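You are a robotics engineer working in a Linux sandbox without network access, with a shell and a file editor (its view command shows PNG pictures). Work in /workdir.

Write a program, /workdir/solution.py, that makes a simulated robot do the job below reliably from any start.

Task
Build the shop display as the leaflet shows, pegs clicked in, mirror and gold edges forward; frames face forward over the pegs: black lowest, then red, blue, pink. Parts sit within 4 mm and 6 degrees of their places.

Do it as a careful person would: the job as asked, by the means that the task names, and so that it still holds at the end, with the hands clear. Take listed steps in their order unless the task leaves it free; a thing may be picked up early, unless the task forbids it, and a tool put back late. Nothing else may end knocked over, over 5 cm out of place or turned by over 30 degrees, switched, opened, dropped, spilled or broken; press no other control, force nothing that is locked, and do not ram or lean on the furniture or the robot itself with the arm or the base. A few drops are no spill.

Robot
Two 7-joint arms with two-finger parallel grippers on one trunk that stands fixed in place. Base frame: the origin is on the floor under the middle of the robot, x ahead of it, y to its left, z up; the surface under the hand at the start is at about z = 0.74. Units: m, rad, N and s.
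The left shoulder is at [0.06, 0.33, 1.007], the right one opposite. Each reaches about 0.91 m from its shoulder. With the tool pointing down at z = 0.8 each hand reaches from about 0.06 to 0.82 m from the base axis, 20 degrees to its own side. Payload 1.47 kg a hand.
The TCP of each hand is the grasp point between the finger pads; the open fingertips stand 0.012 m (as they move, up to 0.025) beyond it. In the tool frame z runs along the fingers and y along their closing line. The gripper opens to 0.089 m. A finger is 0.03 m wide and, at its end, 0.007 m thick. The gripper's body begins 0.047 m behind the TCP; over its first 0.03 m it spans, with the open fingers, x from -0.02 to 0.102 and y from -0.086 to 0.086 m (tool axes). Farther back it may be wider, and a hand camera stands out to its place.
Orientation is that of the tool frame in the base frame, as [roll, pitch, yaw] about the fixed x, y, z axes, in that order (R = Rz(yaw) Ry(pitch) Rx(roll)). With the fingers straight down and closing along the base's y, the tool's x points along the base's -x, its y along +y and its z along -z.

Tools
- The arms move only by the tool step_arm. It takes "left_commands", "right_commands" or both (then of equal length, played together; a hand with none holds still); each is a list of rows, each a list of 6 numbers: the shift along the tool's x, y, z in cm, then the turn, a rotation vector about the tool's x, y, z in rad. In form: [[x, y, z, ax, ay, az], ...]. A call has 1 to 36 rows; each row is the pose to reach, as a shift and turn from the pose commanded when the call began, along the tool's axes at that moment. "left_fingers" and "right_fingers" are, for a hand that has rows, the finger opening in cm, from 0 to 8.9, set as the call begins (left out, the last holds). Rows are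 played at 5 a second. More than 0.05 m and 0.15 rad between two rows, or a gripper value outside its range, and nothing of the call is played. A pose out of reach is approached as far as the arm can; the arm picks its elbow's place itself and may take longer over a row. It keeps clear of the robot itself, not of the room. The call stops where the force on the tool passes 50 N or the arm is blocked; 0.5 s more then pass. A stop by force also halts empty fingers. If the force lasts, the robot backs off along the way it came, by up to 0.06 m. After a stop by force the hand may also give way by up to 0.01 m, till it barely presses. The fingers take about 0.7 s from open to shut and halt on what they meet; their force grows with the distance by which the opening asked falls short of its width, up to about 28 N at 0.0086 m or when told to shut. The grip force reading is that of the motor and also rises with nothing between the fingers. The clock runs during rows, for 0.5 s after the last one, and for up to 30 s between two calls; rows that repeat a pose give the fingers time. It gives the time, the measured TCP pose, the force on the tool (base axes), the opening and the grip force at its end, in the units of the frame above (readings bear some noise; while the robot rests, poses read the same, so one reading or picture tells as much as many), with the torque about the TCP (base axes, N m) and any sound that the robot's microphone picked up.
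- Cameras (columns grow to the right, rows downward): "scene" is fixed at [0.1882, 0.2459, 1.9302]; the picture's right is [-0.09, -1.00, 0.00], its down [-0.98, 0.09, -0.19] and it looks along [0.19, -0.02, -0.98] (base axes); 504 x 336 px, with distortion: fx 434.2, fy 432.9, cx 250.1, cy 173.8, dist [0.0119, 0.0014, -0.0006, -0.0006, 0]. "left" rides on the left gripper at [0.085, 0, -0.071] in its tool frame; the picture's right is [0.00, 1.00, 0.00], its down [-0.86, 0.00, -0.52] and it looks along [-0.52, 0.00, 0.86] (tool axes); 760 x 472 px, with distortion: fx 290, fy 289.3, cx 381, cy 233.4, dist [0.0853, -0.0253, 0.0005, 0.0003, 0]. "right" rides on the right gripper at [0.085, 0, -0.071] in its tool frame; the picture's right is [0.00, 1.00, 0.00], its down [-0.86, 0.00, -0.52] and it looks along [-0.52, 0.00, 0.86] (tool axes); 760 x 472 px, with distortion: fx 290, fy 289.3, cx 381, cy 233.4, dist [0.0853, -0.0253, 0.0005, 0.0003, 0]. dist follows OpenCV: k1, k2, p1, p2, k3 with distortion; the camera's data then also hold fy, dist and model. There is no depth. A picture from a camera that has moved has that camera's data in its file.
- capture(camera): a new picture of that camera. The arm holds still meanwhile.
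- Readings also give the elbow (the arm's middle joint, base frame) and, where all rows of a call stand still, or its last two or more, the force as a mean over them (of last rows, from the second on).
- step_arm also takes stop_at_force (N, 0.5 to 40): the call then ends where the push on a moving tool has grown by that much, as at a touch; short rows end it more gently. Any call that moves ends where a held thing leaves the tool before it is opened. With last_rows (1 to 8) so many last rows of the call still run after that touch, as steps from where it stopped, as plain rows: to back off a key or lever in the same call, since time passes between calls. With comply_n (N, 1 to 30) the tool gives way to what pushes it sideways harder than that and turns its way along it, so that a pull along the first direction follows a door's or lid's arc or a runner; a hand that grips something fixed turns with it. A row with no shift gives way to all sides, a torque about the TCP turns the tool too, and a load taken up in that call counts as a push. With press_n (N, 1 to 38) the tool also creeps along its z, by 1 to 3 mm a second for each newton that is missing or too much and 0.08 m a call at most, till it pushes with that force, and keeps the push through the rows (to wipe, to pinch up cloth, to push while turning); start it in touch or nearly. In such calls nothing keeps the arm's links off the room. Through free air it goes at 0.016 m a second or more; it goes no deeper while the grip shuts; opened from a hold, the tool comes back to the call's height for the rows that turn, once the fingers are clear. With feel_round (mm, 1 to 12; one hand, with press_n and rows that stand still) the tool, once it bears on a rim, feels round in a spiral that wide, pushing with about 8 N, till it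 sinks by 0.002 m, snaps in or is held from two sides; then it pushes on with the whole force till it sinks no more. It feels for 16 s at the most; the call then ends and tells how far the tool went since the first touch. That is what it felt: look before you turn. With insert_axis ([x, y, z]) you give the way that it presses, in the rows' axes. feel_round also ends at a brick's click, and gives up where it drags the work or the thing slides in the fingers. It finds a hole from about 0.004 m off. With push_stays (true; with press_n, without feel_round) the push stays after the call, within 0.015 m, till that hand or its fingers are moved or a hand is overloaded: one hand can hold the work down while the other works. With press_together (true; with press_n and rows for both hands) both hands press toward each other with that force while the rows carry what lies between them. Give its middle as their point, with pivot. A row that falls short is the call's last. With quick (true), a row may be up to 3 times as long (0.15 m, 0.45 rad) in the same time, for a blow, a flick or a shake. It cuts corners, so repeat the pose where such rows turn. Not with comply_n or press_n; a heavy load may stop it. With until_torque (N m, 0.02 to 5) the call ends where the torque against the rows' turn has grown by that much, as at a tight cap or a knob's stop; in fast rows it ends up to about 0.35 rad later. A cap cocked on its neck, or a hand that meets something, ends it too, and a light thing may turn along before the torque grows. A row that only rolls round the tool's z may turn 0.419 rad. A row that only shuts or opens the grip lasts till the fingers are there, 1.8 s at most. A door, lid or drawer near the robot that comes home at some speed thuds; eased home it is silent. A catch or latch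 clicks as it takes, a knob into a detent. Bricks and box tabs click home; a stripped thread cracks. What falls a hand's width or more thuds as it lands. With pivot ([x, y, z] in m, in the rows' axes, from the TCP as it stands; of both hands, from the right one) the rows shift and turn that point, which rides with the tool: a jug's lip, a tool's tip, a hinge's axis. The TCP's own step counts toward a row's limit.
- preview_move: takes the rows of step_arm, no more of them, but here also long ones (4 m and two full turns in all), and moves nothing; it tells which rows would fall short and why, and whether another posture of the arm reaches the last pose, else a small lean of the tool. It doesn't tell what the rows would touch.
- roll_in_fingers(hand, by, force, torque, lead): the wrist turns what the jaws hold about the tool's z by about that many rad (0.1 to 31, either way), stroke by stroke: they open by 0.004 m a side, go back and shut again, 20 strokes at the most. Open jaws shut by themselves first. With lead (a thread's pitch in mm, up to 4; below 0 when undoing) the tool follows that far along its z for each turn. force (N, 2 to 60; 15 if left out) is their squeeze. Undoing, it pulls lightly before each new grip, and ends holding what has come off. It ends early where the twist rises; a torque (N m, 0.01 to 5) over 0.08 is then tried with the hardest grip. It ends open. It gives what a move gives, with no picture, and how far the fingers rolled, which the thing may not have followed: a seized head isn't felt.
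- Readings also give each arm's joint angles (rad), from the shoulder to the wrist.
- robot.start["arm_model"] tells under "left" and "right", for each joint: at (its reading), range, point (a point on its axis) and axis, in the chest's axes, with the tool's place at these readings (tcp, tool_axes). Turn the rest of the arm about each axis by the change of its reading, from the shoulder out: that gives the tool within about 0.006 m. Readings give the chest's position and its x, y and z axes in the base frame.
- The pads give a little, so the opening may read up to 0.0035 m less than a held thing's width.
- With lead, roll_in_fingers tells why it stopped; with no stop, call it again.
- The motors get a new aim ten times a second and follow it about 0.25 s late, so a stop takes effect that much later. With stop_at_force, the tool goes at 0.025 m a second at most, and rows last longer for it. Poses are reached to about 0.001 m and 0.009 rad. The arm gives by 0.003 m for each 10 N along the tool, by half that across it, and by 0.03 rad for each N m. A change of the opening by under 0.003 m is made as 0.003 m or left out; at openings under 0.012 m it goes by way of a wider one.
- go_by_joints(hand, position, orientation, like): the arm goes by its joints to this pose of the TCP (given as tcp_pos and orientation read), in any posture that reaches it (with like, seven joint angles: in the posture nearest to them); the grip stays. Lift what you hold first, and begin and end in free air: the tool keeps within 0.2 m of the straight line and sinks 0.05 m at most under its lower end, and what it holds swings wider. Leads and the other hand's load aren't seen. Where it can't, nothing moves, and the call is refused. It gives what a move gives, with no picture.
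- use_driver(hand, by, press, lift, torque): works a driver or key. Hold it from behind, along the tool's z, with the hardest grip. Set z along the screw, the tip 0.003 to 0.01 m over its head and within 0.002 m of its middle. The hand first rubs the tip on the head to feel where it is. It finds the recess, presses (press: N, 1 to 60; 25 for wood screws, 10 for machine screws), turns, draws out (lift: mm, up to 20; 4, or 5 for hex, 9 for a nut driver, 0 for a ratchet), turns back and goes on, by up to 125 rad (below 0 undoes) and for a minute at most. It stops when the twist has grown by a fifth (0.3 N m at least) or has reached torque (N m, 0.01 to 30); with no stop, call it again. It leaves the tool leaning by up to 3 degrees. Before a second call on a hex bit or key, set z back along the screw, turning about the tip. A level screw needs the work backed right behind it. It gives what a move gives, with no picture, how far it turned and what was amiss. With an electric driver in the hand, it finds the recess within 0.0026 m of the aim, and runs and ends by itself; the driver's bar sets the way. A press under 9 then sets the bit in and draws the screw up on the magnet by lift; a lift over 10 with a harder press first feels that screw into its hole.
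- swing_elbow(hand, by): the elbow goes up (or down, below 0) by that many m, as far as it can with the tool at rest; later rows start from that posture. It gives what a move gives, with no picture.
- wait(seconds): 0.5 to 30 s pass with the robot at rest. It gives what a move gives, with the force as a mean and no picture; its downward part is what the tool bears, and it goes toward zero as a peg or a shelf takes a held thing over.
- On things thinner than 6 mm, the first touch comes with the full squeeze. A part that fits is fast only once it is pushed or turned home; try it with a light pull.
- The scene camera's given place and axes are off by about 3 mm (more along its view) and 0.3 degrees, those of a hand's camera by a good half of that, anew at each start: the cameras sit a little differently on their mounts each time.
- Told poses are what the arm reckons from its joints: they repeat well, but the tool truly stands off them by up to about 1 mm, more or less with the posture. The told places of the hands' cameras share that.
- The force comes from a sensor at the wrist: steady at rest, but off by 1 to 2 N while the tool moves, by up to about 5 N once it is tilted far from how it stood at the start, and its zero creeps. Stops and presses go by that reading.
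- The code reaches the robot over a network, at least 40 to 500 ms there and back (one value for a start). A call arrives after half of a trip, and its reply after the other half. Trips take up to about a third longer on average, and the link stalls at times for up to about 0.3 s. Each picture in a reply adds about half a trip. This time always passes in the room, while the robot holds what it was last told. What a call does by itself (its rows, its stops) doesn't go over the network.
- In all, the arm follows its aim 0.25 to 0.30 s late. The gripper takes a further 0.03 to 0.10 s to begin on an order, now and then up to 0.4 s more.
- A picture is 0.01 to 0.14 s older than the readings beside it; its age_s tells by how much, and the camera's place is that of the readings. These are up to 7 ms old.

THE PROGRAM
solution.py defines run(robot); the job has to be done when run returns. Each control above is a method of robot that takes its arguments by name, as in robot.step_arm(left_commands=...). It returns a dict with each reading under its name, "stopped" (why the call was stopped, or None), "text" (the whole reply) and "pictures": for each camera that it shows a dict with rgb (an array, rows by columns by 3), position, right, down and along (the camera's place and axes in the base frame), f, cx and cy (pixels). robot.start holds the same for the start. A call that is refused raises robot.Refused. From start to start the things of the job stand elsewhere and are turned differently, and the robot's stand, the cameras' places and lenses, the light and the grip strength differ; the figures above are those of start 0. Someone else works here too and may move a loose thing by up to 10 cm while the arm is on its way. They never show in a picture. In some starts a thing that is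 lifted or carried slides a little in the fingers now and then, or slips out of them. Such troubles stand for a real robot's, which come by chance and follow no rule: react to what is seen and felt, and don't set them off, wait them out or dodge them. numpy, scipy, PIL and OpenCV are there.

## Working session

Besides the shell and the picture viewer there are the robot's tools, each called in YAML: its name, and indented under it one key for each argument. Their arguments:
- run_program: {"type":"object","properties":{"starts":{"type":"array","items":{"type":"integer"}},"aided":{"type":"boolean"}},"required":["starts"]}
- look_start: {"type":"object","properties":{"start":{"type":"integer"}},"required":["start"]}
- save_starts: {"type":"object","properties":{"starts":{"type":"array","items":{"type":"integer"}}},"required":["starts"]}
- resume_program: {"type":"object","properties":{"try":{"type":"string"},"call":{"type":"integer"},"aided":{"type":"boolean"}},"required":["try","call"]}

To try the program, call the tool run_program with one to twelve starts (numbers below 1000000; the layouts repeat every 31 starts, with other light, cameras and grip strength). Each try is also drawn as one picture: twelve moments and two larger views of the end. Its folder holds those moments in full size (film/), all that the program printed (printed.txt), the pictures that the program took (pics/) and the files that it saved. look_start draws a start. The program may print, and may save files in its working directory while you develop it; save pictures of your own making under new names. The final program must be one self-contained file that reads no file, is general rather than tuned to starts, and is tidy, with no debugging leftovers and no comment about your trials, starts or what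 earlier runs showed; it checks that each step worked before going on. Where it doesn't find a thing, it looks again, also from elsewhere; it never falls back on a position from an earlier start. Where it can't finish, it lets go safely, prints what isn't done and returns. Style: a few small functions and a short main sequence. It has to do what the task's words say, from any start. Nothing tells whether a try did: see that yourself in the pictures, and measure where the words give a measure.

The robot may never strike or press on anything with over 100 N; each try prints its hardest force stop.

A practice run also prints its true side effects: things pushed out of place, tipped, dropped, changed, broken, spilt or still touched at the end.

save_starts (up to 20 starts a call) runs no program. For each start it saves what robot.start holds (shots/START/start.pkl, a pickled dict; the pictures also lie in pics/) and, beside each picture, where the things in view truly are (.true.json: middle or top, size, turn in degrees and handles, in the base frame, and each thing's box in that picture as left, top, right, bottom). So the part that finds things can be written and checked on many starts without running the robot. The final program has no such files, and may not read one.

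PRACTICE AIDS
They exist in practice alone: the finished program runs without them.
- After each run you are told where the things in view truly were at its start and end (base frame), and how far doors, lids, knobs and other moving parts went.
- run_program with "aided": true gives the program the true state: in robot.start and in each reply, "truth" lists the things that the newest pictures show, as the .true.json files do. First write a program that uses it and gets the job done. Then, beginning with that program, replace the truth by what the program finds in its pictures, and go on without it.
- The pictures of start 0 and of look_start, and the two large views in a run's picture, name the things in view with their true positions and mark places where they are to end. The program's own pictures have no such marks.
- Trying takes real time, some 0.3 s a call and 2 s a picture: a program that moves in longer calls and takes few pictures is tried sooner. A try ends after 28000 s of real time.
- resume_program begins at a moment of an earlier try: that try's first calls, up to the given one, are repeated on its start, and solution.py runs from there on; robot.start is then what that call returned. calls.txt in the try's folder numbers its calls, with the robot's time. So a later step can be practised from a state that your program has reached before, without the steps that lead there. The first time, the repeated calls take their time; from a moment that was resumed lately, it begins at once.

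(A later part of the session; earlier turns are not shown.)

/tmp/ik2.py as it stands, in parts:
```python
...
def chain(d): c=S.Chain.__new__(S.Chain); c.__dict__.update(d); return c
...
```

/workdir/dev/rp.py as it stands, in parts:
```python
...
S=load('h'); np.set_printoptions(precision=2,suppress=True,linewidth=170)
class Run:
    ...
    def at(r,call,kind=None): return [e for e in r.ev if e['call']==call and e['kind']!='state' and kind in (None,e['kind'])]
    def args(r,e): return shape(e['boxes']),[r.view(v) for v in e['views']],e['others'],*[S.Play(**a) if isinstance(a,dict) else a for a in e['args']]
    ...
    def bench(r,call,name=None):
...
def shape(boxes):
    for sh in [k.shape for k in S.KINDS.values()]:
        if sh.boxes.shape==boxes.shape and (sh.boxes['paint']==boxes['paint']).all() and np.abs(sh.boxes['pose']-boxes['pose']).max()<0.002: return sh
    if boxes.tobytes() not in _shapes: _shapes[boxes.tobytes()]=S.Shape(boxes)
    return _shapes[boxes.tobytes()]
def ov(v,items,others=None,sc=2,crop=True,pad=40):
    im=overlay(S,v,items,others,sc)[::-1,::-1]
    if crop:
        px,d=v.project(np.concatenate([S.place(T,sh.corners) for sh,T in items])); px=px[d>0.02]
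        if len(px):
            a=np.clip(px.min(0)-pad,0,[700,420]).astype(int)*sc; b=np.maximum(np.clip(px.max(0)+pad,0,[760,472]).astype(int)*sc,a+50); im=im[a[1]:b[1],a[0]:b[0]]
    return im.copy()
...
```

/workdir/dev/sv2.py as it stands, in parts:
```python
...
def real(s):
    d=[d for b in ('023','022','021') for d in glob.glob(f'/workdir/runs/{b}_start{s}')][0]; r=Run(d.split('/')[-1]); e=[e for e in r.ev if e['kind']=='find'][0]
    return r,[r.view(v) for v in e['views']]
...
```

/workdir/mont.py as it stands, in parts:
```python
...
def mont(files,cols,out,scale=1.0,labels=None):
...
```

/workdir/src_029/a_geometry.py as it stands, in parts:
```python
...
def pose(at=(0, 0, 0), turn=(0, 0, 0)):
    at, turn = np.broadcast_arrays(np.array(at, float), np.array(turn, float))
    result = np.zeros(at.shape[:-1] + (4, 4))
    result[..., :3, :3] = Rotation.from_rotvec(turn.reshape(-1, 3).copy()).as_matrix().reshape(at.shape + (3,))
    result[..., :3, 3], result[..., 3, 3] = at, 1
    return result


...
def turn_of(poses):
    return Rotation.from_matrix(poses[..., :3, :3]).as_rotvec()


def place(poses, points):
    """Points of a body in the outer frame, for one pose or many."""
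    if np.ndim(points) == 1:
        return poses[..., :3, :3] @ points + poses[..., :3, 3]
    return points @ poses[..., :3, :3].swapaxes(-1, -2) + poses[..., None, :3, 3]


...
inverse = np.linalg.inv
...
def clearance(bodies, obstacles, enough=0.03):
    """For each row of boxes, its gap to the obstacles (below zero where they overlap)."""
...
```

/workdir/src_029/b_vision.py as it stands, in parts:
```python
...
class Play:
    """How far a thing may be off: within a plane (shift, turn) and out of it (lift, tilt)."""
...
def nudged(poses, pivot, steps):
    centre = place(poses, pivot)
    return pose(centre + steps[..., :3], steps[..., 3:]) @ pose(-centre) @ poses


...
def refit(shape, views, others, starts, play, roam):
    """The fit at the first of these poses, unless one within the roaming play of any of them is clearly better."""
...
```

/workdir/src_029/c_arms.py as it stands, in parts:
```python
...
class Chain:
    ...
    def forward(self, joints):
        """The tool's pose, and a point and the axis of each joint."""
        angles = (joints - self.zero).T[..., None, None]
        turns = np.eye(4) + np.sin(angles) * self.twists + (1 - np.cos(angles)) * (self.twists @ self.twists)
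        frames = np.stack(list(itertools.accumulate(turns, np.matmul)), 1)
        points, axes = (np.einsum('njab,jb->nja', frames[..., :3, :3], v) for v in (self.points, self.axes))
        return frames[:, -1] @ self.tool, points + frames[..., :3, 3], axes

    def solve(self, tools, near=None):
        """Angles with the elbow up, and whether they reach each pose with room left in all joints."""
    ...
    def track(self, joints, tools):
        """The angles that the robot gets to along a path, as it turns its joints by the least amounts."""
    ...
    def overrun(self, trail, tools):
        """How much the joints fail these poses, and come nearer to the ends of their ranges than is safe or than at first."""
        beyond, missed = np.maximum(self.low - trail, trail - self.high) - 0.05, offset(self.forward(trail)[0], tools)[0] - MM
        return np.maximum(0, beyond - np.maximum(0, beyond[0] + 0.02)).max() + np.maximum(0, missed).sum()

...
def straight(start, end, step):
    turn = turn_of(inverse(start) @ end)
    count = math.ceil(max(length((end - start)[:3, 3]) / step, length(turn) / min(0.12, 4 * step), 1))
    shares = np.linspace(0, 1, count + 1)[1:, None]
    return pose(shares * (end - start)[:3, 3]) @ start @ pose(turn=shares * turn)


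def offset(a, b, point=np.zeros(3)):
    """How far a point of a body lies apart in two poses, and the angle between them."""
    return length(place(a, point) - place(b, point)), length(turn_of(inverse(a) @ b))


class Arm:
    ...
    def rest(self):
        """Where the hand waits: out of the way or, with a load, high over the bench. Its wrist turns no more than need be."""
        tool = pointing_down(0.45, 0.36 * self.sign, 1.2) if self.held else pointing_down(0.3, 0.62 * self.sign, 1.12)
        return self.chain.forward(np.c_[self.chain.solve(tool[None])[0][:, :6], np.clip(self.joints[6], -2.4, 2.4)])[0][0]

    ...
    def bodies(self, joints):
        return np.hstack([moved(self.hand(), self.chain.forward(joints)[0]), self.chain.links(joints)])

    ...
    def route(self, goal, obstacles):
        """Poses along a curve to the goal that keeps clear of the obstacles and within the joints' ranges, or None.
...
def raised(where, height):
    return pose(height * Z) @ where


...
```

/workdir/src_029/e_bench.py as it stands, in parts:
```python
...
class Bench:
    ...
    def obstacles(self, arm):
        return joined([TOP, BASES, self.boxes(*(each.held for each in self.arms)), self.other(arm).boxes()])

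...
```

```bash
cd /workdir && python dev/lg.py 029_47 226 290
```

```text
226     step r n=16  -> (298.4 -618.8 1120.6) F(-0.1 0.2 -0.1) w19.2 
226   move left (571 175 846) yaw -85.5 tilt 180.0 step l n=36  -> (571.5 175.2 847.4) F(-0.2 -0.8 -0.3) w12.7 
227   track_held left
228    fit share 0.31 of 75 moved (0.2 -0.7 -0.7) (0 0 0)
228    fit share 0.31 of 74 moved (0.1 -0.8 -0.8) (0.3 -0.1 0) =  (572 174 813) yaw -40.8 tilt 0.2 | e-t (-0.2 -1.2 -0.6) yaw 50 tilt 1
228    track plinth@(658 158 750) 0.004 0.67 of 134 moved (-0.2 1.0 -1.1) (0 0 0.2) =  (658 159 739) yaw -100.3 tilt 0 | e-t (-0.5 0.2 -1.1) yaw -100 tilt 0
228    fit share 0.71 of 64 moved (0 0.1 0.1) (0 0 0) = (571 175 781) yaw -100.3 tilt 0.0
228   misfit 10.05 (1.2 1.1 32.1) (0.1 0.2 -0.5)
229   step l n=6 saf=5 -> (570.8 175.7 824.9) F(-0.4 -0.7 -0.3) w12.7
229   track_held left 0
230    fit share 0.35 of 73 moved (0 -0.1 -0.1) (0 -0.1 0.0)
230    fit share 0.33 of 75 moved (-0.1 -0.1 -0.2) (0.2 -0.1 0.0) =  (571 174 790) yaw -40 tilt 0.2 | e-t (-0.1 -0.9 -1.2) yaw 51.0 tilt 1
230    track plinth@(658 159 749) 0.004 0.54 of 82 moved (0.2 0.3 -0.6) (0 0 0.1) =  (658 159 739) yaw -100.2 tilt 0 | e-t (-0.3 0.5 -0.6) yaw -100 tilt 0
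230    fit share 0.69 of 58 moved (0.1 0.1 0.0) (0 0 0) = (571 175 781) yaw -100.2 tilt 0.0
230   misfit 2.84 (1.1 -0.1 9.0) (-0.2 0 0.2)
230   find_hole left peg (571 177 816) yaw -85.3 tilt 179.9
231    step l n=21 saf=3.5 -> (569.6 167.8 821.0) F(-0.1 -1.0 -0.1) M(0.16 03 0.00) w12.7 STOP16 touch
232    step l n=17 saf=3.5 -> (571.0 177.2 820.8) F(-0.2 -0.8 -0.1) M(0.12 04 0.00) w12.7 STOP15 touch
232    feel_round left 5
233     step l n=5 press_n=5 feel_round=3 -> (571.9 176.3 817.3) F(-1.0 -0.8 1.3) M(0.13 05 0.00) w12.7 STOP5 it sank and bears again, or is held from two sides = 1
233   let_go left step l n=2 fingers=2.0 -> (571.9 176.3 817.3) F(-0.4 -0.7 -0.6) w19.6 step l n=5  -> (572.5 176.6 867.2) F(-0.2 -0.7 -0.6) w19.6 = (571 175 781) yaw -100.2 tilt 0.0
235  click_in left
236   step l n=6 fingers=0 -> (571.3 175.0 835.0) F(-0.2 -0.7 -0.3) w0.0
237   step l n=8 saf=4 -> (572.0 175.3 829.2) F(-0.2 -0.8 0.1) M(0.12 01 0.00) w0 STOP6 touch
237   bear left 17 2
238    step l n=3  -> (572.5 175.1 828.7) F(-3.7 0.2 10.7) w0.0
239    step l n=1  -> (572.6 174.9 828.5) F(-4.1 0.7 15.0) w0.0
239   bear left 27 3
240    step l n=2  -> (573.6 174.6 828.3) F(-5.5 1.2 22.0) w0.0
241    step l n=1  -> (573.4 174.7 828.2) F(-6.3 0.9 25.4) w0.0
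242    step l n=1  -> (573.3 174.7 828.2) F(-4.4 1.0 24.4) w0.0
242   bear left 36 3
243    step l n=2  -> (573.1 174.8 828.1) F(-6.2 1.4 32.3) w0.0
244    step l n=1  -> (572.2 175.1 827.7) F(-6.0 0.8 35.2) SNAP w0.0
245   step l n=6 fingers=3.0 -> (570.4 175.3 866.0) F(-0.4 -0.8 -0.6) w30.0 = 1
245 bring seat peg (0 -38 70)
245  best_plan peg@(484 86 746) = plan 11.3 right grasp at(0 0 -6) z(0.00 -1.00 0.00) x(0.00 0.00 1.00) w13 > left grasp at(0 0 15) z(0.00 0.00 -1.00) x(1.00 0.00 0.00) w13 cpu 2.4
245  take_hold peg@(484 86 746) right grasp at(0 0 -6) z(0.00 -1.00 0.00) x(0.00 0.00 1.00) w13
245   park left
245    move left (300 620 1120) yaw -41.6 tilt 180.0 step l n=19  -> (298.9 620.1 1119.8) F(-0.1 -0.6 -0.3) w30 
246   move right (467 81 816) yaw 17.1 tilt 179.9 0.025 step r n=25  -> (470.1 80.4 813.2) F(0.2 -0.1 0.2) w19.2  step r n=2 fingers=2.5 -> (470.1 80.2 813.2) F(0.3 0 0.3) w25.3
249   track peg@(484 86 746) 0.70 of 129 moved (0 0.3 0) (0.1 -0.3 1.0) =  (474 83 746) yaw 108.1 tilt 89.5 | e-t (-87.5 -88.3 -46.6) yaw 50 tilt 0
250   step r n=12 saf=6 -> (467.4 81.0 765.2) F(-0.1 -0.3 1.0) w25.3
250   close_on right peg@(484 87 746) step r n=2 fingers=0 -> (467.3 81.2 765.3) F(0.1 0.3 0.4) w12.7 step r n=6  -> (467.2 81.2 805.0) F(0.3 -0.1 -0.1) w12.7
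252  hand_over plan 11.3 right grasp at(0 0 -6) z(0.00 -1.00 0.00) x(0.00 0.00 1.00) w13 > left grasp at(0 0 15) z(0.00 0.00 -1.00) x(1.00 0.00 0.00) w13
252   park left
252   move right (611 -45 862) yaw 114.7 tilt 101.5 step r n=25  -> (611.2 -45.9 862.0) F(0.7 0.2 0.5) w12.7 
253   take_over right left grasp at(0 0 15) z(0.00 0.00 -1.00) x(1.00 0.00 0.00) w13
253    track_held right
254     fit share 0.53 of 115 moved (0 -0.2 -0.2) (0 0 0.0)
254     fit share 0.52 of 117 moved (0.1 -0.4 0.1) (0.5 0.2 0.0) =  (604 -28 864) yaw -158.0 tilt 11.7 | e-t (31.9 -200.6 81.6) yaw 50 tilt 0
254    move left (598 -15 932) yaw -158.0 tilt 168.3 0.025 step l n=23 fingers=2.5 -> (597.4 -14.8 932.0) F(-0.2 -0.7 -0.3) w24.9  step r n=2 fingers=0 -> (611.0 -46.0 861.9) F(0.9 0.4 0.4) w12.7
257    0.73 of 98 moved (-0.7 -0.5 -0.9) (-0.3 -0.3 0.3)
257    reach_in right left
258     step l n=7 saf=5 -> (599.7 -20.3 902.6) F(-0.5 -0.7 -0.4) w24.9
259     step l n=8 saf=3 -> (600.2 -21.7 896.2) F(-0.3 -0.4 0.4) M(0.09 04 0.01) w24.9 STOP8 touch (hand on the other arm)
260     step l n=1 saf=8 -> (600.2 -21.8 896.1) F(-0.4 -0.5 0.0) w24.9 = 1
260    close_on left peg@(602 -26 873) step l n=2 fingers=0 -> (600.3 -21.8 896.2) F(-0.1 -0.9 0.1) w12.7
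261   let_go right step r n=2 fingers=2.0 -> (610.9 -46.6 860.5) F(1.1 0.2 0.4) w19.9 step r n=5  -> (629.1 -92.1 871.5) F(1.0 0.4 0.7) w19.9 step l n=2 fingers=0 -> (600.3 -21.8 896.1) F(-0.3 -0.8 -0.3) w12.7
264  insert left seat peg (0 -38 70) (0 0 0) yaw 30 tilt 0.0
264   park right
264    move right (300 -620 1120) yaw 100.3 tilt 180.0 step r n=22  -> (298.6 -618.4 1124.6) F(0.5 0 0.0) w19.9 
265    straighten right
266     go_b r n=0  -> (298.4 -618.1 1125.0) F(0.1 -0.1 0.2) w19.9
266   move left (620 166 874) yaw -70.2 tilt 180.0 step l n=18  -> (619.9 166.2 873.8) F(-0.1 -0.8 -0.4) w12.7 
267   track_held left
268    fit share 0.38 of 75 moved (0.2 -0.4 -0.5) (0 0 0)
268    fit share 0.40 of 75 moved (0.2 -0.4 -0.6) (0.2 0.1 0.0) =  (620 166 840) yaw -70.1 tilt 0.3 | e-t (49.3 -9.5 57.1) yaw 50 tilt 0
268    track plinth@(658 159 749) 0.004 0.66 of 171 moved (0 -0.5 -1.0) (0 0 0) =  (658 159 739) yaw -100.2 tilt 0 | e-t (-0.3 0 -1.0) yaw -100 tilt 0
268    fit share 0.55 of 59 moved (-0.1 0.1 0) (0 0 -0.1) = (620 166 809) yaw -100.3 tilt 0.0
268   misfit 9.60 (0.4 0.1 30.7) (0.3 -0.1 0.2)
269   step l n=6 saf=5 -> (620.7 166.4 853.4) F(-0.1 -0.7 -0.4) w12.7
269   track_held left 0
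270    fit share 0.37 of 69 moved (0 0 0) (0 0 0)
270    fit share 0.39 of 66 moved (0 0.1 -0.1) (0.3 0.1 0) =  (621 166 819) yaw -70.1 tilt 0.4 | e-t (49.8 -9.1 36.7) yaw 50 tilt 0
270    track plinth@(658 159 749) 0.004 0.65 of 140 moved (0.3 -0.2 -0.7) (0 0 -0.1) =  (658 159 739) yaw -100.3 tilt 0 | e-t (0 -0.3 -0.7) yaw -100 tilt 0
270    fit share 0.54 of 49 moved (-0.2 0.2 0.0) (0 0 0) = (620 166 809) yaw -100.3 tilt 0.0
270   misfit 3.11 (-0.2 0.4 9.9) (-0.4 0.1 0.2)
270   find_hole left peg (620 166 843) yaw -70.3 tilt 179.9
271    step l n=23 saf=3.5 -> (618.2 158.2 847.9) F(0.1 -0.6 -0.2) M(0.10 0.00 0.00) w12.7 STOP18 touch
272    step l n=17 saf=3.5 -> (620.4 165.8 843.4) F(-0.4 -0.6 0.0) M(0.11 03 01) w12.7 STOP17 touch = 1
272   let_go left step l n=2 fingers=2.0 -> (620.4 165.8 843.3) F(-0.3 -0.7 -0.3) w19.6 step l n=5  -> (619.9 166.2 893.6) F(-0.1 -0.6 -0.7) w19.6 = (620 166 809) yaw -100.3 tilt 0.0
274  click_in left
275   step l n=6 fingers=0 -> (620.1 165.4 864.0) F(0 -0.9 -0.1) w0.0
276   step l n=8 saf=4 -> (620.9 166.7 855.8) F(-0.1 -0.7 0.2) M(0.11 0.02 01) w0 STOP8 touch
276   bear left 17 2
277    step l n=3  -> (621.2 166.5 855.7) F(-3.8 0.9 10.3) w0.0
278    step l n=2  -> (621.3 166.7 855.6) F(-5.7 0.5 14.7) w0.0
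278   bear left 27 3
279    step l n=2  -> (621.2 166.7 855.5) F(-8.4 0.7 23.2) w0.0
280    step l n=1  -> (621.1 166.7 855.5) F(-5.0 1.1 23.6) w0.0
281    step l n=1  -> (620.9 166.7 855.5) F(-3.3 0.4 25.5) w0.0
281   bear left 36 3
282    step l n=2  -> (620.9 166.7 855.4) F(-6.9 1.1 32.0) w0.0
283    step l n=1  -> (620.9 166.8 855.4) F(-6.3 0.7 34.3) w0.0
284    step l n=1  -> (620.8 166.9 855.4) F(-4.6 -0.1 34.3) w0.0
284   bear left 44 3
285    step l n=2  -> (620.7 166.8 855.3) F(-6.0 0.9 39.7) w0.0
286    step l n=1  -> (620.6 166.9 855.3) F(-4.4 0.3 41.6) w0.0
287   step l n=6 fingers=3.0 -> (619.9 165.2 894.3) F(-0.1 -0.7 -0.5) w30.0 = 0
288  confirm seat peg (0 -38 70) peg@(621 165 820)
288   sits_right seat peg (0 -38 70) peg@(621 165 820)
288     track plinth@(658 159 749) 0.004 0.72 of 186 moved (-0.4 0.2 -0.6) (0 0 0) =  (658 159 739) yaw -100.3 tilt 0 | e-t (-0.4 -0.1 -0.6) yaw -100 tilt 0
288     fit share 0.66 of 72 moved (-0.3 0.4 0.0) (0 0 0) = (620 166 809) yaw -100.3 tilt 0.0
288    0.67 of 100 moved (-0.2 0.7 -0.3) (1.9 -0.3 -6.5)
288    misfit 0.21 (0.1 0.5 -0.5) (-0.4 2.1 -6.3) = 1 (620 166 809) yaw -76.7 tilt 2.1 | e-t (49.4 -9.0 26.3) yaw 50 tilt 0
288 bring seat peg (0 12 98)
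288  best_plan peg@(559 -210 746) = plan 15.3 right grasp at(0 0 11) z(0.00 -1.00 0.00) x(0.00 0.00 1.00) w13 spot (614 -204 746) yaw 28.0 tilt 90 cpu 2.7
288  take_hold peg@(559 -210 746) right grasp at(0 0 11) z(0.00 -1.00 0.00) x(0.00 0.00 1.00) w13
288   park left
288    move left (300 620 1120) yaw -31.5 tilt 180.0 step l n=19  -> (298.1 618.9 1120.0) F(0.2 -0.6 -0.4) w30 
289   move right (560 -210 816) yaw 0.6 tilt 180 0.029 step r n=19  -> (558.0 -209.8 814.3) F(0 -0.4 -0.1) w19.9 
```

```bash
cd /workdir && python dev/lg.py 029_57 566 590; grep -n "#57[4-9]\|#58[0-2]" runs/029_start57/log.txt | grep "step\|go_b" | cut -c1-220; cat dev/dv.py | head -60
```

```text
566    fit share 0.66 of 241 moved (0.1 0 0.1) (0 0.1 0)
566    fit share 0.65 of 242 moved (0.2 -3.2 3.0) (0.3 0.3 0.0)
566    look_at 0.224
566     move left (552 226 1009) yaw -161.3 tilt 146.1 step l n=16  -> (552.0 224.9 1008.5) F(-0.1 -0.2 1.4) w12.0 
568    0.59 of 557 moved (0.2 -1.0 0) (0.8 -0.1 0.1)
568    park left
568     move left (300 620 1120) yaw -87.2 tilt 180.0 step l n=16  -> (299.3 620.1 1119.8) F(0.5 -0.4 1.5) w12.0  =  (626 250 871) yaw -89.7 tilt 0.8 | e-t (1.1 -1.0 -0.7) yaw -90 tilt 0
569    track plinth@(562 250 750) 0.004 0.61 of 259 moved (-0.2 -0.5 -0.2) (0 0 0.1) =  (562 250 740) yaw -90.2 tilt 0 | e-t (-0.7 -0.2 -0.2) yaw -90 tilt 0
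569    fit share 0.69 of 211 moved (-0.2 0.1 -0.1) (0 0 0.0) = (626 250 871) yaw -90.2 tilt 0.0
569   misfit 0.20 (-0.4 -0.2 0.3) (0.1 0.8 0.5)
569   let_go right step r n=2 fingers=2.0 -> (629.3 179.5 903.6) F(0.3 -0.4 -0.3) w20.0 step r n=5  -> (628.9 178.0 953.5) F(0.5 -0.3 -0.7) w20.0 = (626 250 871) yaw -90.2 tilt 0.0
572  confirm seat pink frame (0 64 131) pink frame@(635 250 894)
572   look_at 0.224
572    park left
572    move right (548 209 999) yaw -170 tilt 140.0 step r n=26  -> (547.7 208.8 997.9) F(0.1 0 -0.4) w20 
574   sits_right seat pink frame (0 64 131) pink frame@(635 250 894)
574     track plinth@(562 250 750) 0.004 0.56 of 267 moved (-0.3 -0.2 -0.5) (0 0 0.3) =  (562 250 740) yaw -90 tilt 0 | e-t (-1.0 -0.4 -0.5) yaw -90 tilt 0
574     fit share 0.65 of 201 moved (-0.5 0 -0.3) (0 0 0.0) = (625 250 870) yaw -90 tilt 0.0
574    0.56 of 620 moved (-0.7 0.1 -0.7) (-0.3 0.5 -0.2)
574    misfit 0.16 (-0.4 -0.3 0.1) (-0.4 0.5 0) = 1 (625 250 870) yaw -90 tilt 0.6 | e-t (0.4 -0.9 -0.4) yaw -90 tilt 0
574 inspect
574  look_at 0.3
574   park right
574    move right (300 -620 1120) yaw 108.9 tilt 180.0
574     TROUBLE the right hand found no way
574    move right (548 209 1050) yaw -170 tilt 140.0 step r n=6  -> (547.5 208.7 1050.1) F(0 -0.1 -0.4) w20.0
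575    straighten right
575    move right (300 -620 1120) yaw 108.9 tilt 180.0
575     TROUBLE the right hand found no way
575   move left (573 119 1014) yaw -115.5 tilt 150.5
575    TROUBLE the left hand found no way
575   move left (573 119 1094) yaw -115.5 tilt 150.5
575    TROUBLE the left hand found no way
575   park left
575   move left (573 119 1014) yaw -115.5 tilt 150.5 step l n=21  -> (556.7 254.0 1078.8) F(0.5 -3.5 -0.8) M(0.38 0.08 03) w12.0 STOP17 the force on the tool passed its limit at 55 N (the readings are from after the stop) (hand on the other arm) step l n=4  -> (513.3 395.8 1133.7) F(0.7 -0.9 1.4) w12.0
577    TROUBLE the left hand found no way
577   park right
577    move right (300 -620 1120) yaw 108.9 tilt 180.0
577     TROUBLE the right hand found no way
577    move right (548 209 1100) yaw -170 tilt 140.0 step r n=6  -> (566.3 143.5 1061.9) F(0.2 0.2 -0.3) w20.0
578    straighten right
579     go_b r n=0  -> (566.4 143.1 1062.0) F(0.2 -0.2 -0.7) w20.0
579    move right (300 -620 1120) yaw 108.9 tilt 180.0 step r n=25  -> (299.9 -619.9 1119.9) F(0.2 0 -0.4) w20 
580   straighten left
581    go_b l n=0  -> (513.6 395.9 1132.7) F(0.1 -0.5 1.3) w12.0
581   move left (532 96 1020) yaw -103.4 tilt 149.8 step l n=12  -> (532.1 96.0 1019.1) F(0.3 0.2 1.2) w12.0 
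583  look_at 0.3
583   park right
583   move left (518 435 978) yaw 109.1 tilt 136.5 step l n=36  -> (517.6 434.8 977.1) F(-0.7 -0.4 2.0) w12.0 
585  look_at 0.3
585   park right
585   straighten left
586    go_b l n=0  -> (517.5 435.2 976.6) F(-0.5 -0.3 1.7) w12.0
586   move left (535 248 1049) yaw 99.4 tilt 170.5 step l n=11  -> (535.1 247.9 1048.1) F(0 -0.3 1.4) w12.0 
588  confirm seat header (0 109 224) header@(671 250 984)
588   sits_right seat header (0 109 224) header@(671 250 984)
588     track plinth@(562 250 750) 0.004 0.47 of 750 moved (1.2 0.3 -0.7) (0 0 -0.4) =  (563 250 739) yaw -90.4 tilt 0 | e-t (0.1 -0.1 -0.7) yaw -90 tilt 0
588     fit share 0.37 of 150 moved (0.5 -0.4 -0.1) (0 0 0.0) = (673 249 963) yaw -90.3 tilt 0.0
588    0.75 of 117 moved (2.9 -2.2 -1.2) (0.4 0 -0.1)
588    misfit 0.63 (1.3 1.3 -0.9) (0 0.4 0.3) = 1 (674 248 962) yaw -90.1 tilt 0.4 | e-t (1.9 -1.5 -1.7) yaw -90 tilt 0
588  confirm seat name plate (0 -116 10) name plate@(447 251 766)
588   look_at 0.203
588    park left
588     move left (300 620 1120) yaw 145.2 tilt 180.0 step l n=15  -> (299.7 619.9 1119.6) F(0.3 -0.5 1.5) w12.0 
589    move right (396 255 875) yaw 172.8 tilt 152.2 step r n=30  -> (395.3 256.0 875.1) F(0 0.2 -0.5) w20 
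2229:  1479 #575     step r n=6  -> (547.5 208.7 1050.1) F(0.0 -0.1 -0.4) w20.0 
2239:  1490 #576    step l n=21  -> (556.7 254.0 1078.8) F(0.5 -3.5 -0.8) M(0.38 0.08 -0.03) w12.0 stopped in row 17 (right hand): the force on the tool passed its limit at 55 N (the readings are from after the stop) (ha
2240:  1492 #577    step l n=4  -> (513.3 395.8 1133.7) F(0.7 -0.9 1.4) w12.0 
2246:  1496 #578     step r n=6  -> (566.3 143.5 1061.9) F(0.2 0.2 -0.3) w20.0 
2248:  1498 #579     go_b r n=0  -> (566.4 143.1 1062.0) F(0.2 -0.2 -0.7) w20.0 
2250:  1504 #580     step r n=25  -> (299.9 -619.9 1119.9) F(0.2 0.0 -0.4) w20.0  q(0.42 -0.66 -0.87 1.90 -0.49 1.69 -2.30)
2252:  1507 #581    go_b l n=0  -> (513.6 395.9 1132.7) F(0.1 -0.5 1.3) w12.0 
2254:  1510 #582    step l n=12  -> (532.1 96.0 1019.1) F(0.3 0.2 1.2) w12.0  q(1.05 0.42 -0.51 1.44 -0.27 1.58 -1.20)cat: dev/dv.py: No such file or directory
```

```bash
cd /workdir && cat dv.py | head -40; cat > dev/t57.py <<'E'
from rp import *
r=Run('029_57'); B=r.bench(574,'inspect'); arm=B.arms[1]
print(arm.joints, arm.chain.low, arm.chain.high)
for z in (0,0.05,0.1,0.15):
    path=S.straight(arm.aim,S.raised(arm.aim,z),0.02) 
    q=arm.chain.track(arm.joints,path)[-1]; print(z,q,arm.chain.solve(path[-1:]))
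goal=arm.rest(); last,reached=arm.chain.solve(goal[None]); print(last,reached)
joints=np.linspace(arm.joints,last[0],30); path=arm.chain.forward(joints)[0]; real=arm.chain.track(arm.joints,path); print(real[::3]); print(arm.chain.overrun(real,path))
print(S.clearance(arm.bodies(real),B.obstacles(arm)))
t=time.time(); print(arm.route(goal,B.obstacles(arm)) is not None,time.time()-t)
E
OMP_NUM_THREADS=1 python dev/t57.py
```

```text
# dev helpers: load the source parts as one module, truth poses, overlays
import glob, numpy as np, cv2, math, types, sys
def load(upto='z'):
    m = types.ModuleType('sol'); sys.modules['sol'] = m
    for f in sorted(glob.glob('/workdir/src/*.py')):
        if f.split('/')[-1][0] <= upto: exec(compile(open(f).read(), f, 'exec'), m.__dict__)
    return m
def true_pose(S, t):
    n = t['name']; yaw = math.radians(t['yaw']); c = np.array(t['centre'], float)
    for key, shape, off in (('plinth', S.PLINTH, 0), ('side', S.PANEL, -math.pi / 2), ('shelf', S.SHELF, 0), ('mirror', S.MIRROR, 0), ('header', S.HEADER, 0), ('plate', S.PLATE, 0)):
        if key in n:
            T = S.pose(turn=[0, 0, yaw + off]); T[:3, 3] = c - T[:3, :3] @ shape.centre
            T[2, 3] = t['foot_top_z'][0]
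            return key, shape, T
    if 'frame' in n: return 'frame', S.FRAMES['blue'], S.pose([c[0], c[1], t['foot_top_z'][0]], [0, 0, yaw])
    if 'peg' in n:
        T = S.pose(turn=[0, 0, yaw]) @ S.pose(turn=[0, math.radians(t['tilt']), 0]); T[:3, 3] = c + [0, 0, 0.0005] - T[:3, :3] @ S.PEG.centre
        return 'peg', S.PEG, T
def green_level(pics):
    c = np.concatenate([p['rgb'][::4, ::4].reshape(-1, 3) for p in pics]).astype(float)
    m = (c[:, 1] > 1.35 * c[:, 0]) & (c[:, 1] > 1.05 * c[:, 2]) & (c[:, 1] > 60)
    return np.percentile(c[m, 1], 75)
def cam_pose(S, p): return S.pose_of(p['right'], p['down'], p['along'], p['position'])
def overlay(S, v, items, others=None, sc=2, reach=3):
    im = cv2.resize(v.rgb[:, :, ::-1].copy(), None, fx=sc, fy=sc, interpolation=cv2.INTER_CUBIC)
    pt = lambda u: tuple(np.round(((u + 0.5) * sc - 0.5) * 16).astype(int))
    for shape, T in items:
        o = S.Outline(v, shape, T, S.joined([]) if others is None else others)
        if len(o.at) < 1: continue
        seen, clear = o.measure(T, reach); px = v.project(S.place(T, o.at))[0]
        for a, b, c in zip(px, seen, clear):
            cv2.circle(im, pt(a), 16, (0, 255, 255) if c > 0.3 else (0, 0, 255), -1, cv2.LINE_AA, 4)
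            if c > 0.3: cv2.line(im, pt(a), pt(b), (255, 0, 255), 1, cv2.LINE_AA, 4)
    return im[::-1, ::-1].copy()
def survey_views(S, s, which=slice(2, None)):
    import pickle; from data import survey
    st = pickle.load(open(f'/workdir/shots/{s}/start.pkl', 'rb')); P = survey(s); cal = {}
    for c in ('left', 'right'):
        T = S.pose(st[c + '_tcp_pos'], S.Rotation.from_euler('xyz', st[c + '_orientation']).as_rotvec())
        m = S.inverse(T) @ cam_pose(S, st['pictures'][c]); pics = [p for k, p in P[2:] if k == c]; g = (160 / green_level(pics)) ** 0.8
[ 1.69  0.78 -1.07  1.56  0.7   0.53 -2.88] [-2.9  -1.87 -2.9   0.5  -2.9  -1.51 -2.83] [2.9  1.91 2.9  3.01 2.9  2.96 2.83]
0 [ 1.69  0.79 -1.07  1.56  0.7   0.54 -2.87] (array([[ 1.29,  0.53, -0.51,  1.6 , -0.08,  0.43, -2.4 ]]), array([ True]))
0.05 [ 1.7   0.75 -1.13  1.48  0.64  0.65 -2.84] (array([[ 1.29,  0.49, -0.51,  1.51, -0.07,  0.55, -2.43]]), array([ True]))
0.1 [ 1.68  0.72 -1.17  1.37  0.6   0.77 -2.82] (array([[ 1.28,  0.46, -0.51,  1.4 , -0.06,  0.68, -2.46]]), array([ True]))
0.15 [ 1.62  0.71 -1.18  1.21  0.57  0.91 -2.79] (array([[ 1.26,  0.47, -0.51,  1.24, -0.04,  0.83, -2.49]]), array([ True]))
[[ 0.24 -0.55 -0.8   1.91 -0.39  1.63 -2.4 ]] [ True]
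[[ 1.69  0.78 -1.07  1.56  0.7   0.53 -2.88]
 [ 1.58  0.7  -1.12  1.59  0.69  0.68 -2.89]
 [ 1.49  0.62 -1.19  1.62  0.67  0.82 -2.89]
 [ 1.41  0.54 -1.27  1.65  0.63  0.96 -2.88]
 [ 1.36  0.46 -1.38  1.68  0.57  1.08 -2.88]
 [ 1.35  0.37 -1.52  1.72  0.49  1.18 -2.86]
 [ 1.42  0.31 -1.75  1.76  0.42  1.28 -2.86]
 [ 1.47  0.33 -2.    1.8   0.4   1.4  -2.91]
 [ 1.44  0.38 -2.2   1.84  0.38  1.49 -2.97]
 [ 1.39  0.43 -2.36  1.89  0.33  1.56 -3.03]]
0.16363860605539318
[0.03 0.03 0.03 0.03 0.03 0.03 0.03 0.03 0.03 0.03 0.03 0.03 0.03 0.03 0.03 0.03 0.03 0.03 0.03 0.03 0.03 0.03 0.03 0.03 0.03 0.03 0.03 0.03 0.03 0.03]
False 2.806041717529297
```

```bash
cd /workdir && grep -n "bring\|TROUBLE" runs/029_start57/log.txt | sed -n '14,40p'
```

```text
885:   516 #226 bring seat peg (0 12 98)
983:   614 #264 bring seat peg (0 62 126)
1083:   724 #303 bring seat mirror (0 109 124)
1167:   762 #320 bring seat header (0 109 224)
1252:   798 #338 bring seat name plate (0 -116 10)
1338:   843 #356 bring seat black frame (0 -86 47)
1662:  1076 #430   TROUBLE the black frame does not go into its place
1670:  1083 #433    TROUBLE the black frame slipped out of the fingers
1804:  1200 #470 bring seat black frame (0 -86 47)
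1932:  1294 #506 bring seat red frame (0 -36 75)
2026:  1352 #528 bring seat blue frame (0 14 103)
2130:  1423 #554 bring seat pink frame (0 64 131)
2227:  1472 #574     TROUBLE the right hand found no way
2232:  1479 #575     TROUBLE the right hand found no way
2234:  1479 #575    TROUBLE the left hand found no way
2236:  1479 #575    TROUBLE the left hand found no way
2241:  1492 #577    TROUBLE the left hand found no way
2244:  1492 #577     TROUBLE the right hand found no way
```

```bash
cd /workdir && python dev/lg.py 029_57 356 385 | cut -c1-230
```

```text
356   sits_right seat name plate (0 -116 10) name plate@(447 250 768)
356     track plinth@(563 250 749) 0.004 0.63 of 305 moved (-0.7 -0.4 -1.1) (0 0 0.2) =  (562 249 739) yaw -89.9 tilt 0 | e-t (-0.8 -0.9 -1.1) yaw -90 tilt 0
356     fit share 0.59 of 65 moved (0.4 0.2 -0.2) (0 0 0.0) = (447 249 749) yaw -89.8 tilt 0.0
356    0.87 of 77 moved (0 -0.4 -2.9) (-0.5 -0.4 0)
356    misfit 0.24 (-0.3 0.6 -0.3) (0.3 -0.5 -0.3) = 1 (447 249 748) yaw -90.2 tilt 0.7 | e-t (0.2 -0.7 -1.5) yaw -90 tilt 0
356 bring seat black frame (0 -86 47)
356  best_plan black frame@(865 139 763) = plan 11.9 left grasp at(36 5 28) z(0.50 -0.61 -0.61) x(-0.87 -0.35 -0.35) w18 lean
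356  take_hold black frame@(865 139 763) left grasp at(36 5 28) z(0.50 -0.61 -0.61) x(-0.87 -0.35 -0.35) w18 lean
356   park right
356    move right (300 -620 1120) yaw 47.2 tilt 180.0 step r n=29  -> (302.5 -619.8 1119.7) F(0.5 -0.1 -0.7) w19.6 
357   move left (817 168 818) yaw -64.9 tilt 127.8 0.0457 step l n=28  -> (817.4 167.1 819.0) F(0 0.4 0.7) w10.8  step l n=2 fingers=4.6 -> (817.4 167.3 819.1) F(0.2 0.4 0.7) w46.1
360   track black frame@(865 139 763) 0.45 of 251 moved (0.2 -3.6 -0.1) (-0.1 0 -0.6) =  (874 136 739) yaw 92.3 tilt 0.1 | e-t (-2.5 -0.6 -0.3) yaw 93.0 tilt 0
361   step l n=11 saf=6 -> (852.6 166.9 782.5) F(-0.4 -0.1 0.9) w46.1
362   track black frame@(865 135 763) 0.41 of 291 moved (0.7 1.0 -0.3) (0 -0.1 0.0) =  (875 137 739) yaw 92.3 tilt 0.1 | e-t (-1.8 0.5 -0.5) yaw 93.0 tilt 0
363   step l n=1 saf=6 -> (853.8 168.4 780.9) F(-0.1 -0.1 0.9) w46.1
363   close_on left black frame@(866 136 762) step l n=2 fingers=0 -> (855.2 167.4 788.7) F(-2.5 0.1 7.5) w24.8 step l n=6  -> (853.8 168.2 820.7) F(0.3 0.1 0.0) w24.8
365  insert left seat black frame (0 -86 47) 
365   park right
365   move left (481 218 880) yaw 90.1 tilt 150.0 step l n=32  -> (480.3 217.9 880.3) F(0.2 -0.4 0.9) w24.8 
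366   track_held left
367    fit share 0.11 of 259 moved (0 0 0.1) (0 0.3 0.8)
367    fit share 0.12 of 263 moved (-0.6 -0.3 1.1) (-1.0 -0.1 -0.2)
367    look_at 0.224
367     move right (367 183 968) yaw 155.2 tilt 135.4 step r n=28  -> (364.2 183.7 967.8) F(0.1 -0.6 -0.1) w19.6 
369    0.15 of 565 moved (-0.8 -0.4 0) (-0.6 -1.3 -0.7)
369    park right
369     move right (300 -620 1120) yaw 19.8 tilt 180.0 step r n=28  -> (301.9 -620.5 1120.4) F(0.6 -0.2 -0.1) w19.6  =  (476 249 828) yaw -90.1 tilt 0.3 | e-t (-7.0 -1.7 0.1) yaw -89.0 tilt 34
370    track plinth@(562 249 749) 0.004 0.62 of 287 moved (-0.3 0.8 -0.4) (0 0 0.1) =  (562 250 740) yaw -89.8 tilt 0 | e-t (-1.1 -0.1 -0.4) yaw -90 tilt 0
370    fit share 0.66 of 184 moved (-0.3 0.1 -0.1) (0 0 0.0) = (475 250 786) yaw -89.8 tilt 0.0
370   misfit 12.91 (0.4 0.1 41.3) (0.3 0 -0.3)
371   step l n=6 saf=5 -> (481.1 217.8 860.4) F(0.1 -0.4 1.1) w24.4
371   track_held left 0
372    fit share 0.12 of 258 moved (0.3 -0.1 0.1) (0 0.6 1.2)
372    fit share 0.12 of 254 moved (0.4 1.4 1.0) (-0.4 0.2 0.7) =  (476 249 808) yaw -89.9 tilt 0.1 | e-t (-6.5 -1.8 0.2) yaw -89.0 tilt 34
372    track plinth@(562 250 750) 0.004 0.53 of 97 moved (1.0 0.1 -0.5) (0 0 -0.6) =  (563 250 739) yaw -90.4 tilt 0 | e-t (-0.1 0 -0.5) yaw -90 tilt 0
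372    fit share 0.17 of 29 moved (0.2 0.1 0) (0 0 0.0) = (477 251 786) yaw -90.4 tilt 0.0
372   misfit 6.71 (1.3 -0.6 21.4) (-0.1 0 0.5)
372   work_in left black frame (481 219 839) yaw 89.6 tilt 150 0.0018
373    step l n=21 saf=3.5 -> (481.6 219.1 842.2) F(-0.3 -0.4 1.9) M(0.19 05 0.06) w24.4 STOP20 touch = 0
373   track_held left 1
374    fit share 0.12 of 267 moved (-0.2 -0.1 0.1) (0 1.7 -0.3)
374    fit share 0.14 of 235 moved (0 3.4 1.4) (0.6 3.2 0.1)
374    look_at 0.224
374     move right (335 176 967) yaw 123.4 tilt 132.5 step r n=28  -> (332.8 176.3 967.0) F(0.3 -0.4 -0.3) w19.6 
376    0.13 of 493 moved (-0.5 2.1 0.6) (4.2 3.5 0.3)
376    park right
376     move right (300 -620 1120) yaw -38.4 tilt 180.0 step r n=29  -> (300.1 -619.4 1119.5) F(0.5 -0.3 -0.2) w19.6  =  (477 251 790) yaw -90.3 tilt 0.1 | e-t (-7.8 -3.4 -3.0) yaw -91.0 tilt 34
377    track plinth@(563 250 749) 0.004 0.55 of 248 moved (-0.1 -0.1 -0.7) (0 0 0.5) =  (563 250 739) yaw -89.9 tilt 0 | e-t (-0.1 -0.1 -0.7) yaw -90 tilt 0
377    fit share 0.48 of 166 moved (-1.1 -0.1 -0.2) (0 0 0) = (476 250 786) yaw -89.9 tilt 0.0
377   misfit 1.22 (-0.9 1.2 3.6) (0 0.1 -0.4)
378   step l n=7  -> (480.3 218.9 880.6) F(-0.1 -0.6 0.8) w24.4 
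378   park right
378   move left (481 218 881) yaw 90.1 tilt 150.0 step l n=3  -> (479.5 218.1 880.2) F(-0.1 -0.7 0.8) w24.4
379   track_held left
380    fit share 0.13 of 254 moved (-0.9 0 -0.1) (0 -1.0 -0.6)
380    fit share 0.13 of 255 moved (-0.7 1.9 -0.2) (-0.5 -0.3 -0.7)
380    look_at 0.224
380     move right (381 188 951) yaw 134.2 tilt 131.9 step r n=29  -> (378.6 188.3 951.6) F(0.2 -0.4 -0.6) w19.6 
382    0.15 of 562 moved (0.2 -1.8 -0.8) (-1.2 2.6 0.4)
382    park right
382     move right (300 -620 1120) yaw -21.5 tilt 180.0 step r n=30  -> (302.4 -620.2 1119.7) F(0.4 0.2 -0.5) w19.6  =  (474 249 828) yaw -89.9 tilt 0.1 | e-t (-8.1 -3.5 -3.0) yaw -91.0 tilt 34
383    track plinth@(563 250 749) 0.004 0.59 of 260 moved (-0.6 -0.5 -0.6) (0 0 0.1) =  (562 249 739) yaw -89.7 tilt 0 | e-t (-0.7 -0.5 -0.6) yaw -90 tilt 0
383    fit share 0.65 of 151 moved (-0.3 -0.1 -0.1) (0 0 0.0) = (476 249 786) yaw -89.7 tilt 0.0
383   misfit 12.94 (-0.5 -1.4 41.4) (-0.1 0 -0.1)
384   step l n=6 saf=5 -> (481.7 217.2 859.8) F(-0.2 -0.5 0.9) w24.4
384   track_held left 0
385    fit share 0.13 of 282 moved (0.6 -0.1 0.8) (0 -1.3 1.1)
385    fit share 0.13 of 250 moved (0.4 2.4 1.8) (-0.3 0.6 0.5) =  (477 249 807) yaw -89.8 tilt 0.4 | e-t (-7.8 -3.2 -3.2) yaw -91.0 tilt 34
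385    track plinth@(562 249 749) 0.004 0.50 of 97 moved (0.8 0.4 -0.7) (0 0 -0.6) =  (563 250 739) yaw -90.3 tilt 0 | e-t (0.1 -0.1 -0.7) yaw -90 tilt 0
385    fit share 0.17 of 37 moved (0.2 0.1 -0.1) (0 0 0) = (477 250 786) yaw -90.3 tilt 0.0
385   misfit 6.64 (1.5 -0.1 21.2) (0.3 0.3 0.5)
385   work_in left black frame (482 219 839) yaw 89.7 tilt 150 0.003
```

```bash
cd /workdir && cat > dev/t57b.py <<'E'
from rp import *
r=Run('029_57')
for call in (369,376,382):
    e=[e for e in r.at(call) if e['kind']=='refit'][0]
    sh,vs,others,starts,play,roam=r.args(e)
    for k in range(3):
        t=time.time(); f=S.refit(sh,vs,others,starts,S.Play(3*S.MM,0.05,3*S.MM,0.05),S.Play(8*S.MM,0.3,8*S.MM,0.3))
        print(call,round(f.share,2),f.expected,np.degrees(S.turn_of(f.pose@S.inverse(starts[0]))),S.offset(f.pose,starts[0],sh.centre),round(time.time()-t,2))
E
OMP_NUM_THREADS=1 python dev/t57b.py
```

```text
369 0.15 565 [-0.56 -1.3  -0.71] (np.float64(0.0008835027818147737), np.float64(0.027568140756459088)) 0.27
369 0.15 565 [-0.56 -1.3  -0.71] (np.float64(0.0008835027818147737), np.float64(0.027568140756459088)) 0.23
369 0.15 565 [-0.56 -1.3  -0.71] (np.float64(0.0008835027818147737), np.float64(0.027568140756459088)) 0.26
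376 0.27 286 [ 26.32 -23.68  -2.52] (np.float64(0.021080718452273748), np.float64(0.6194565105224783)) 0.26
376 0.25 389 [  0.35 -22.68 -10.77] (np.float64(0.018444512247168837), np.float64(0.43820822432522477)) 0.2
376 0.22 445 [ -6.85 -25.79 -15.41] (np.float64(0.0104464480111946), np.float64(0.5379061945026836)) 0.2
382 0.15 563 [-1.5   2.46  0.49] (np.float64(0.001809122513563551), np.float64(0.05097826327999824)) 0.35
382 0.23 551 [  9.78 -16.76 -15.6 ] (np.float64(0.012049391962397259), np.float64(0.434625747678344)) 0.24
382 0.15 563 [-1.5   2.46  0.49] (np.float64(0.001809122513563551), np.float64(0.05097826327999824)) 0.3
```

```bash
cd /workdir && cat > dev/t57b.py <<'E'
from rp import *
r=Run('029_57'); ims=[];labels=[]
for call in (369,376,382):
    e=[e for e in r.at(call) if e['kind']=='refit'][0]
    sh,vs,others,starts,play,roam=r.args(e); c=S.place(starts[0],sh.centre)
    best=None
    for k in range(3):
        t=time.time()
        st=[S.nudged(starts[0],sh.centre,np.r_[0,0,0,starts[0][:3,0]*a]) for a in (0,0.6,-0.6)]
        f=S.refit(sh,vs,others,st,S.Play(3*S.MM,0.05,3*S.MM,0.05),S.Play(8*S.MM,0.15,8*S.MM,0.15))
        print(call,round(f.share,2),f.expected,np.degrees(S.turn_of(S.inverse(starts[0])@f.pose)),S.offset(f.pose,starts[0],sh.centre),round(time.time()-t,2))
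        if best is None or f.worth>best.worth: best=f
    for v in vs:
        im=ov(v,[(sh,best.pose)],others,2,True,60); s=min(620/im.shape[1],400/im.shape[0]); ims.append(cv2.resize(im,None,fx=s,fy=s)); labels.append(str(call))
mont(ims,2,'view/a.png',labels=labels)
E
OMP_NUM_THREADS=1 python dev/t57b.py
```

```text
369 0.32 527 [35.15  8.85  6.  ] (np.float64(0.007677942794437554), np.float64(0.6411310612470582)) 0.24
369 0.5 552 [33.05  1.08 -0.15] (np.float64(0.008760462576839385), np.float64(0.5771332685931655)) 0.17
369 0.15 565 [ 1.3  -0.56 -0.71] (np.float64(0.0008835027818147737), np.float64(0.027568140756459088)) 0.16
376 0.23 415 [ 24.95  11.38 -11.02] (np.float64(0.006816038050115252), np.float64(0.5157932018063006)) 0.27
376 0.25 335 [ 23.1   14.54 -11.16] (np.float64(0.010891900038606427), np.float64(0.5146648074310096)) 0.2
376 0.24 320 [20.86  9.95 -8.91] (np.float64(0.019451403336101455), np.float64(0.43229447013066713)) 0.16
382 0.15 563 [-2.46 -1.5   0.49] (np.float64(0.001809122513563551), np.float64(0.05097826327999824)) 0.21
382 0.51 504 [31.97  7.85 -3.37] (np.float64(0.010812734429315624), np.float64(0.5775894977428246)) 0.18
382 0.15 563 [-2.46 -1.5   0.49] (np.float64(0.001809122513563551), np.float64(0.05097826327999824)) 0.18
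```

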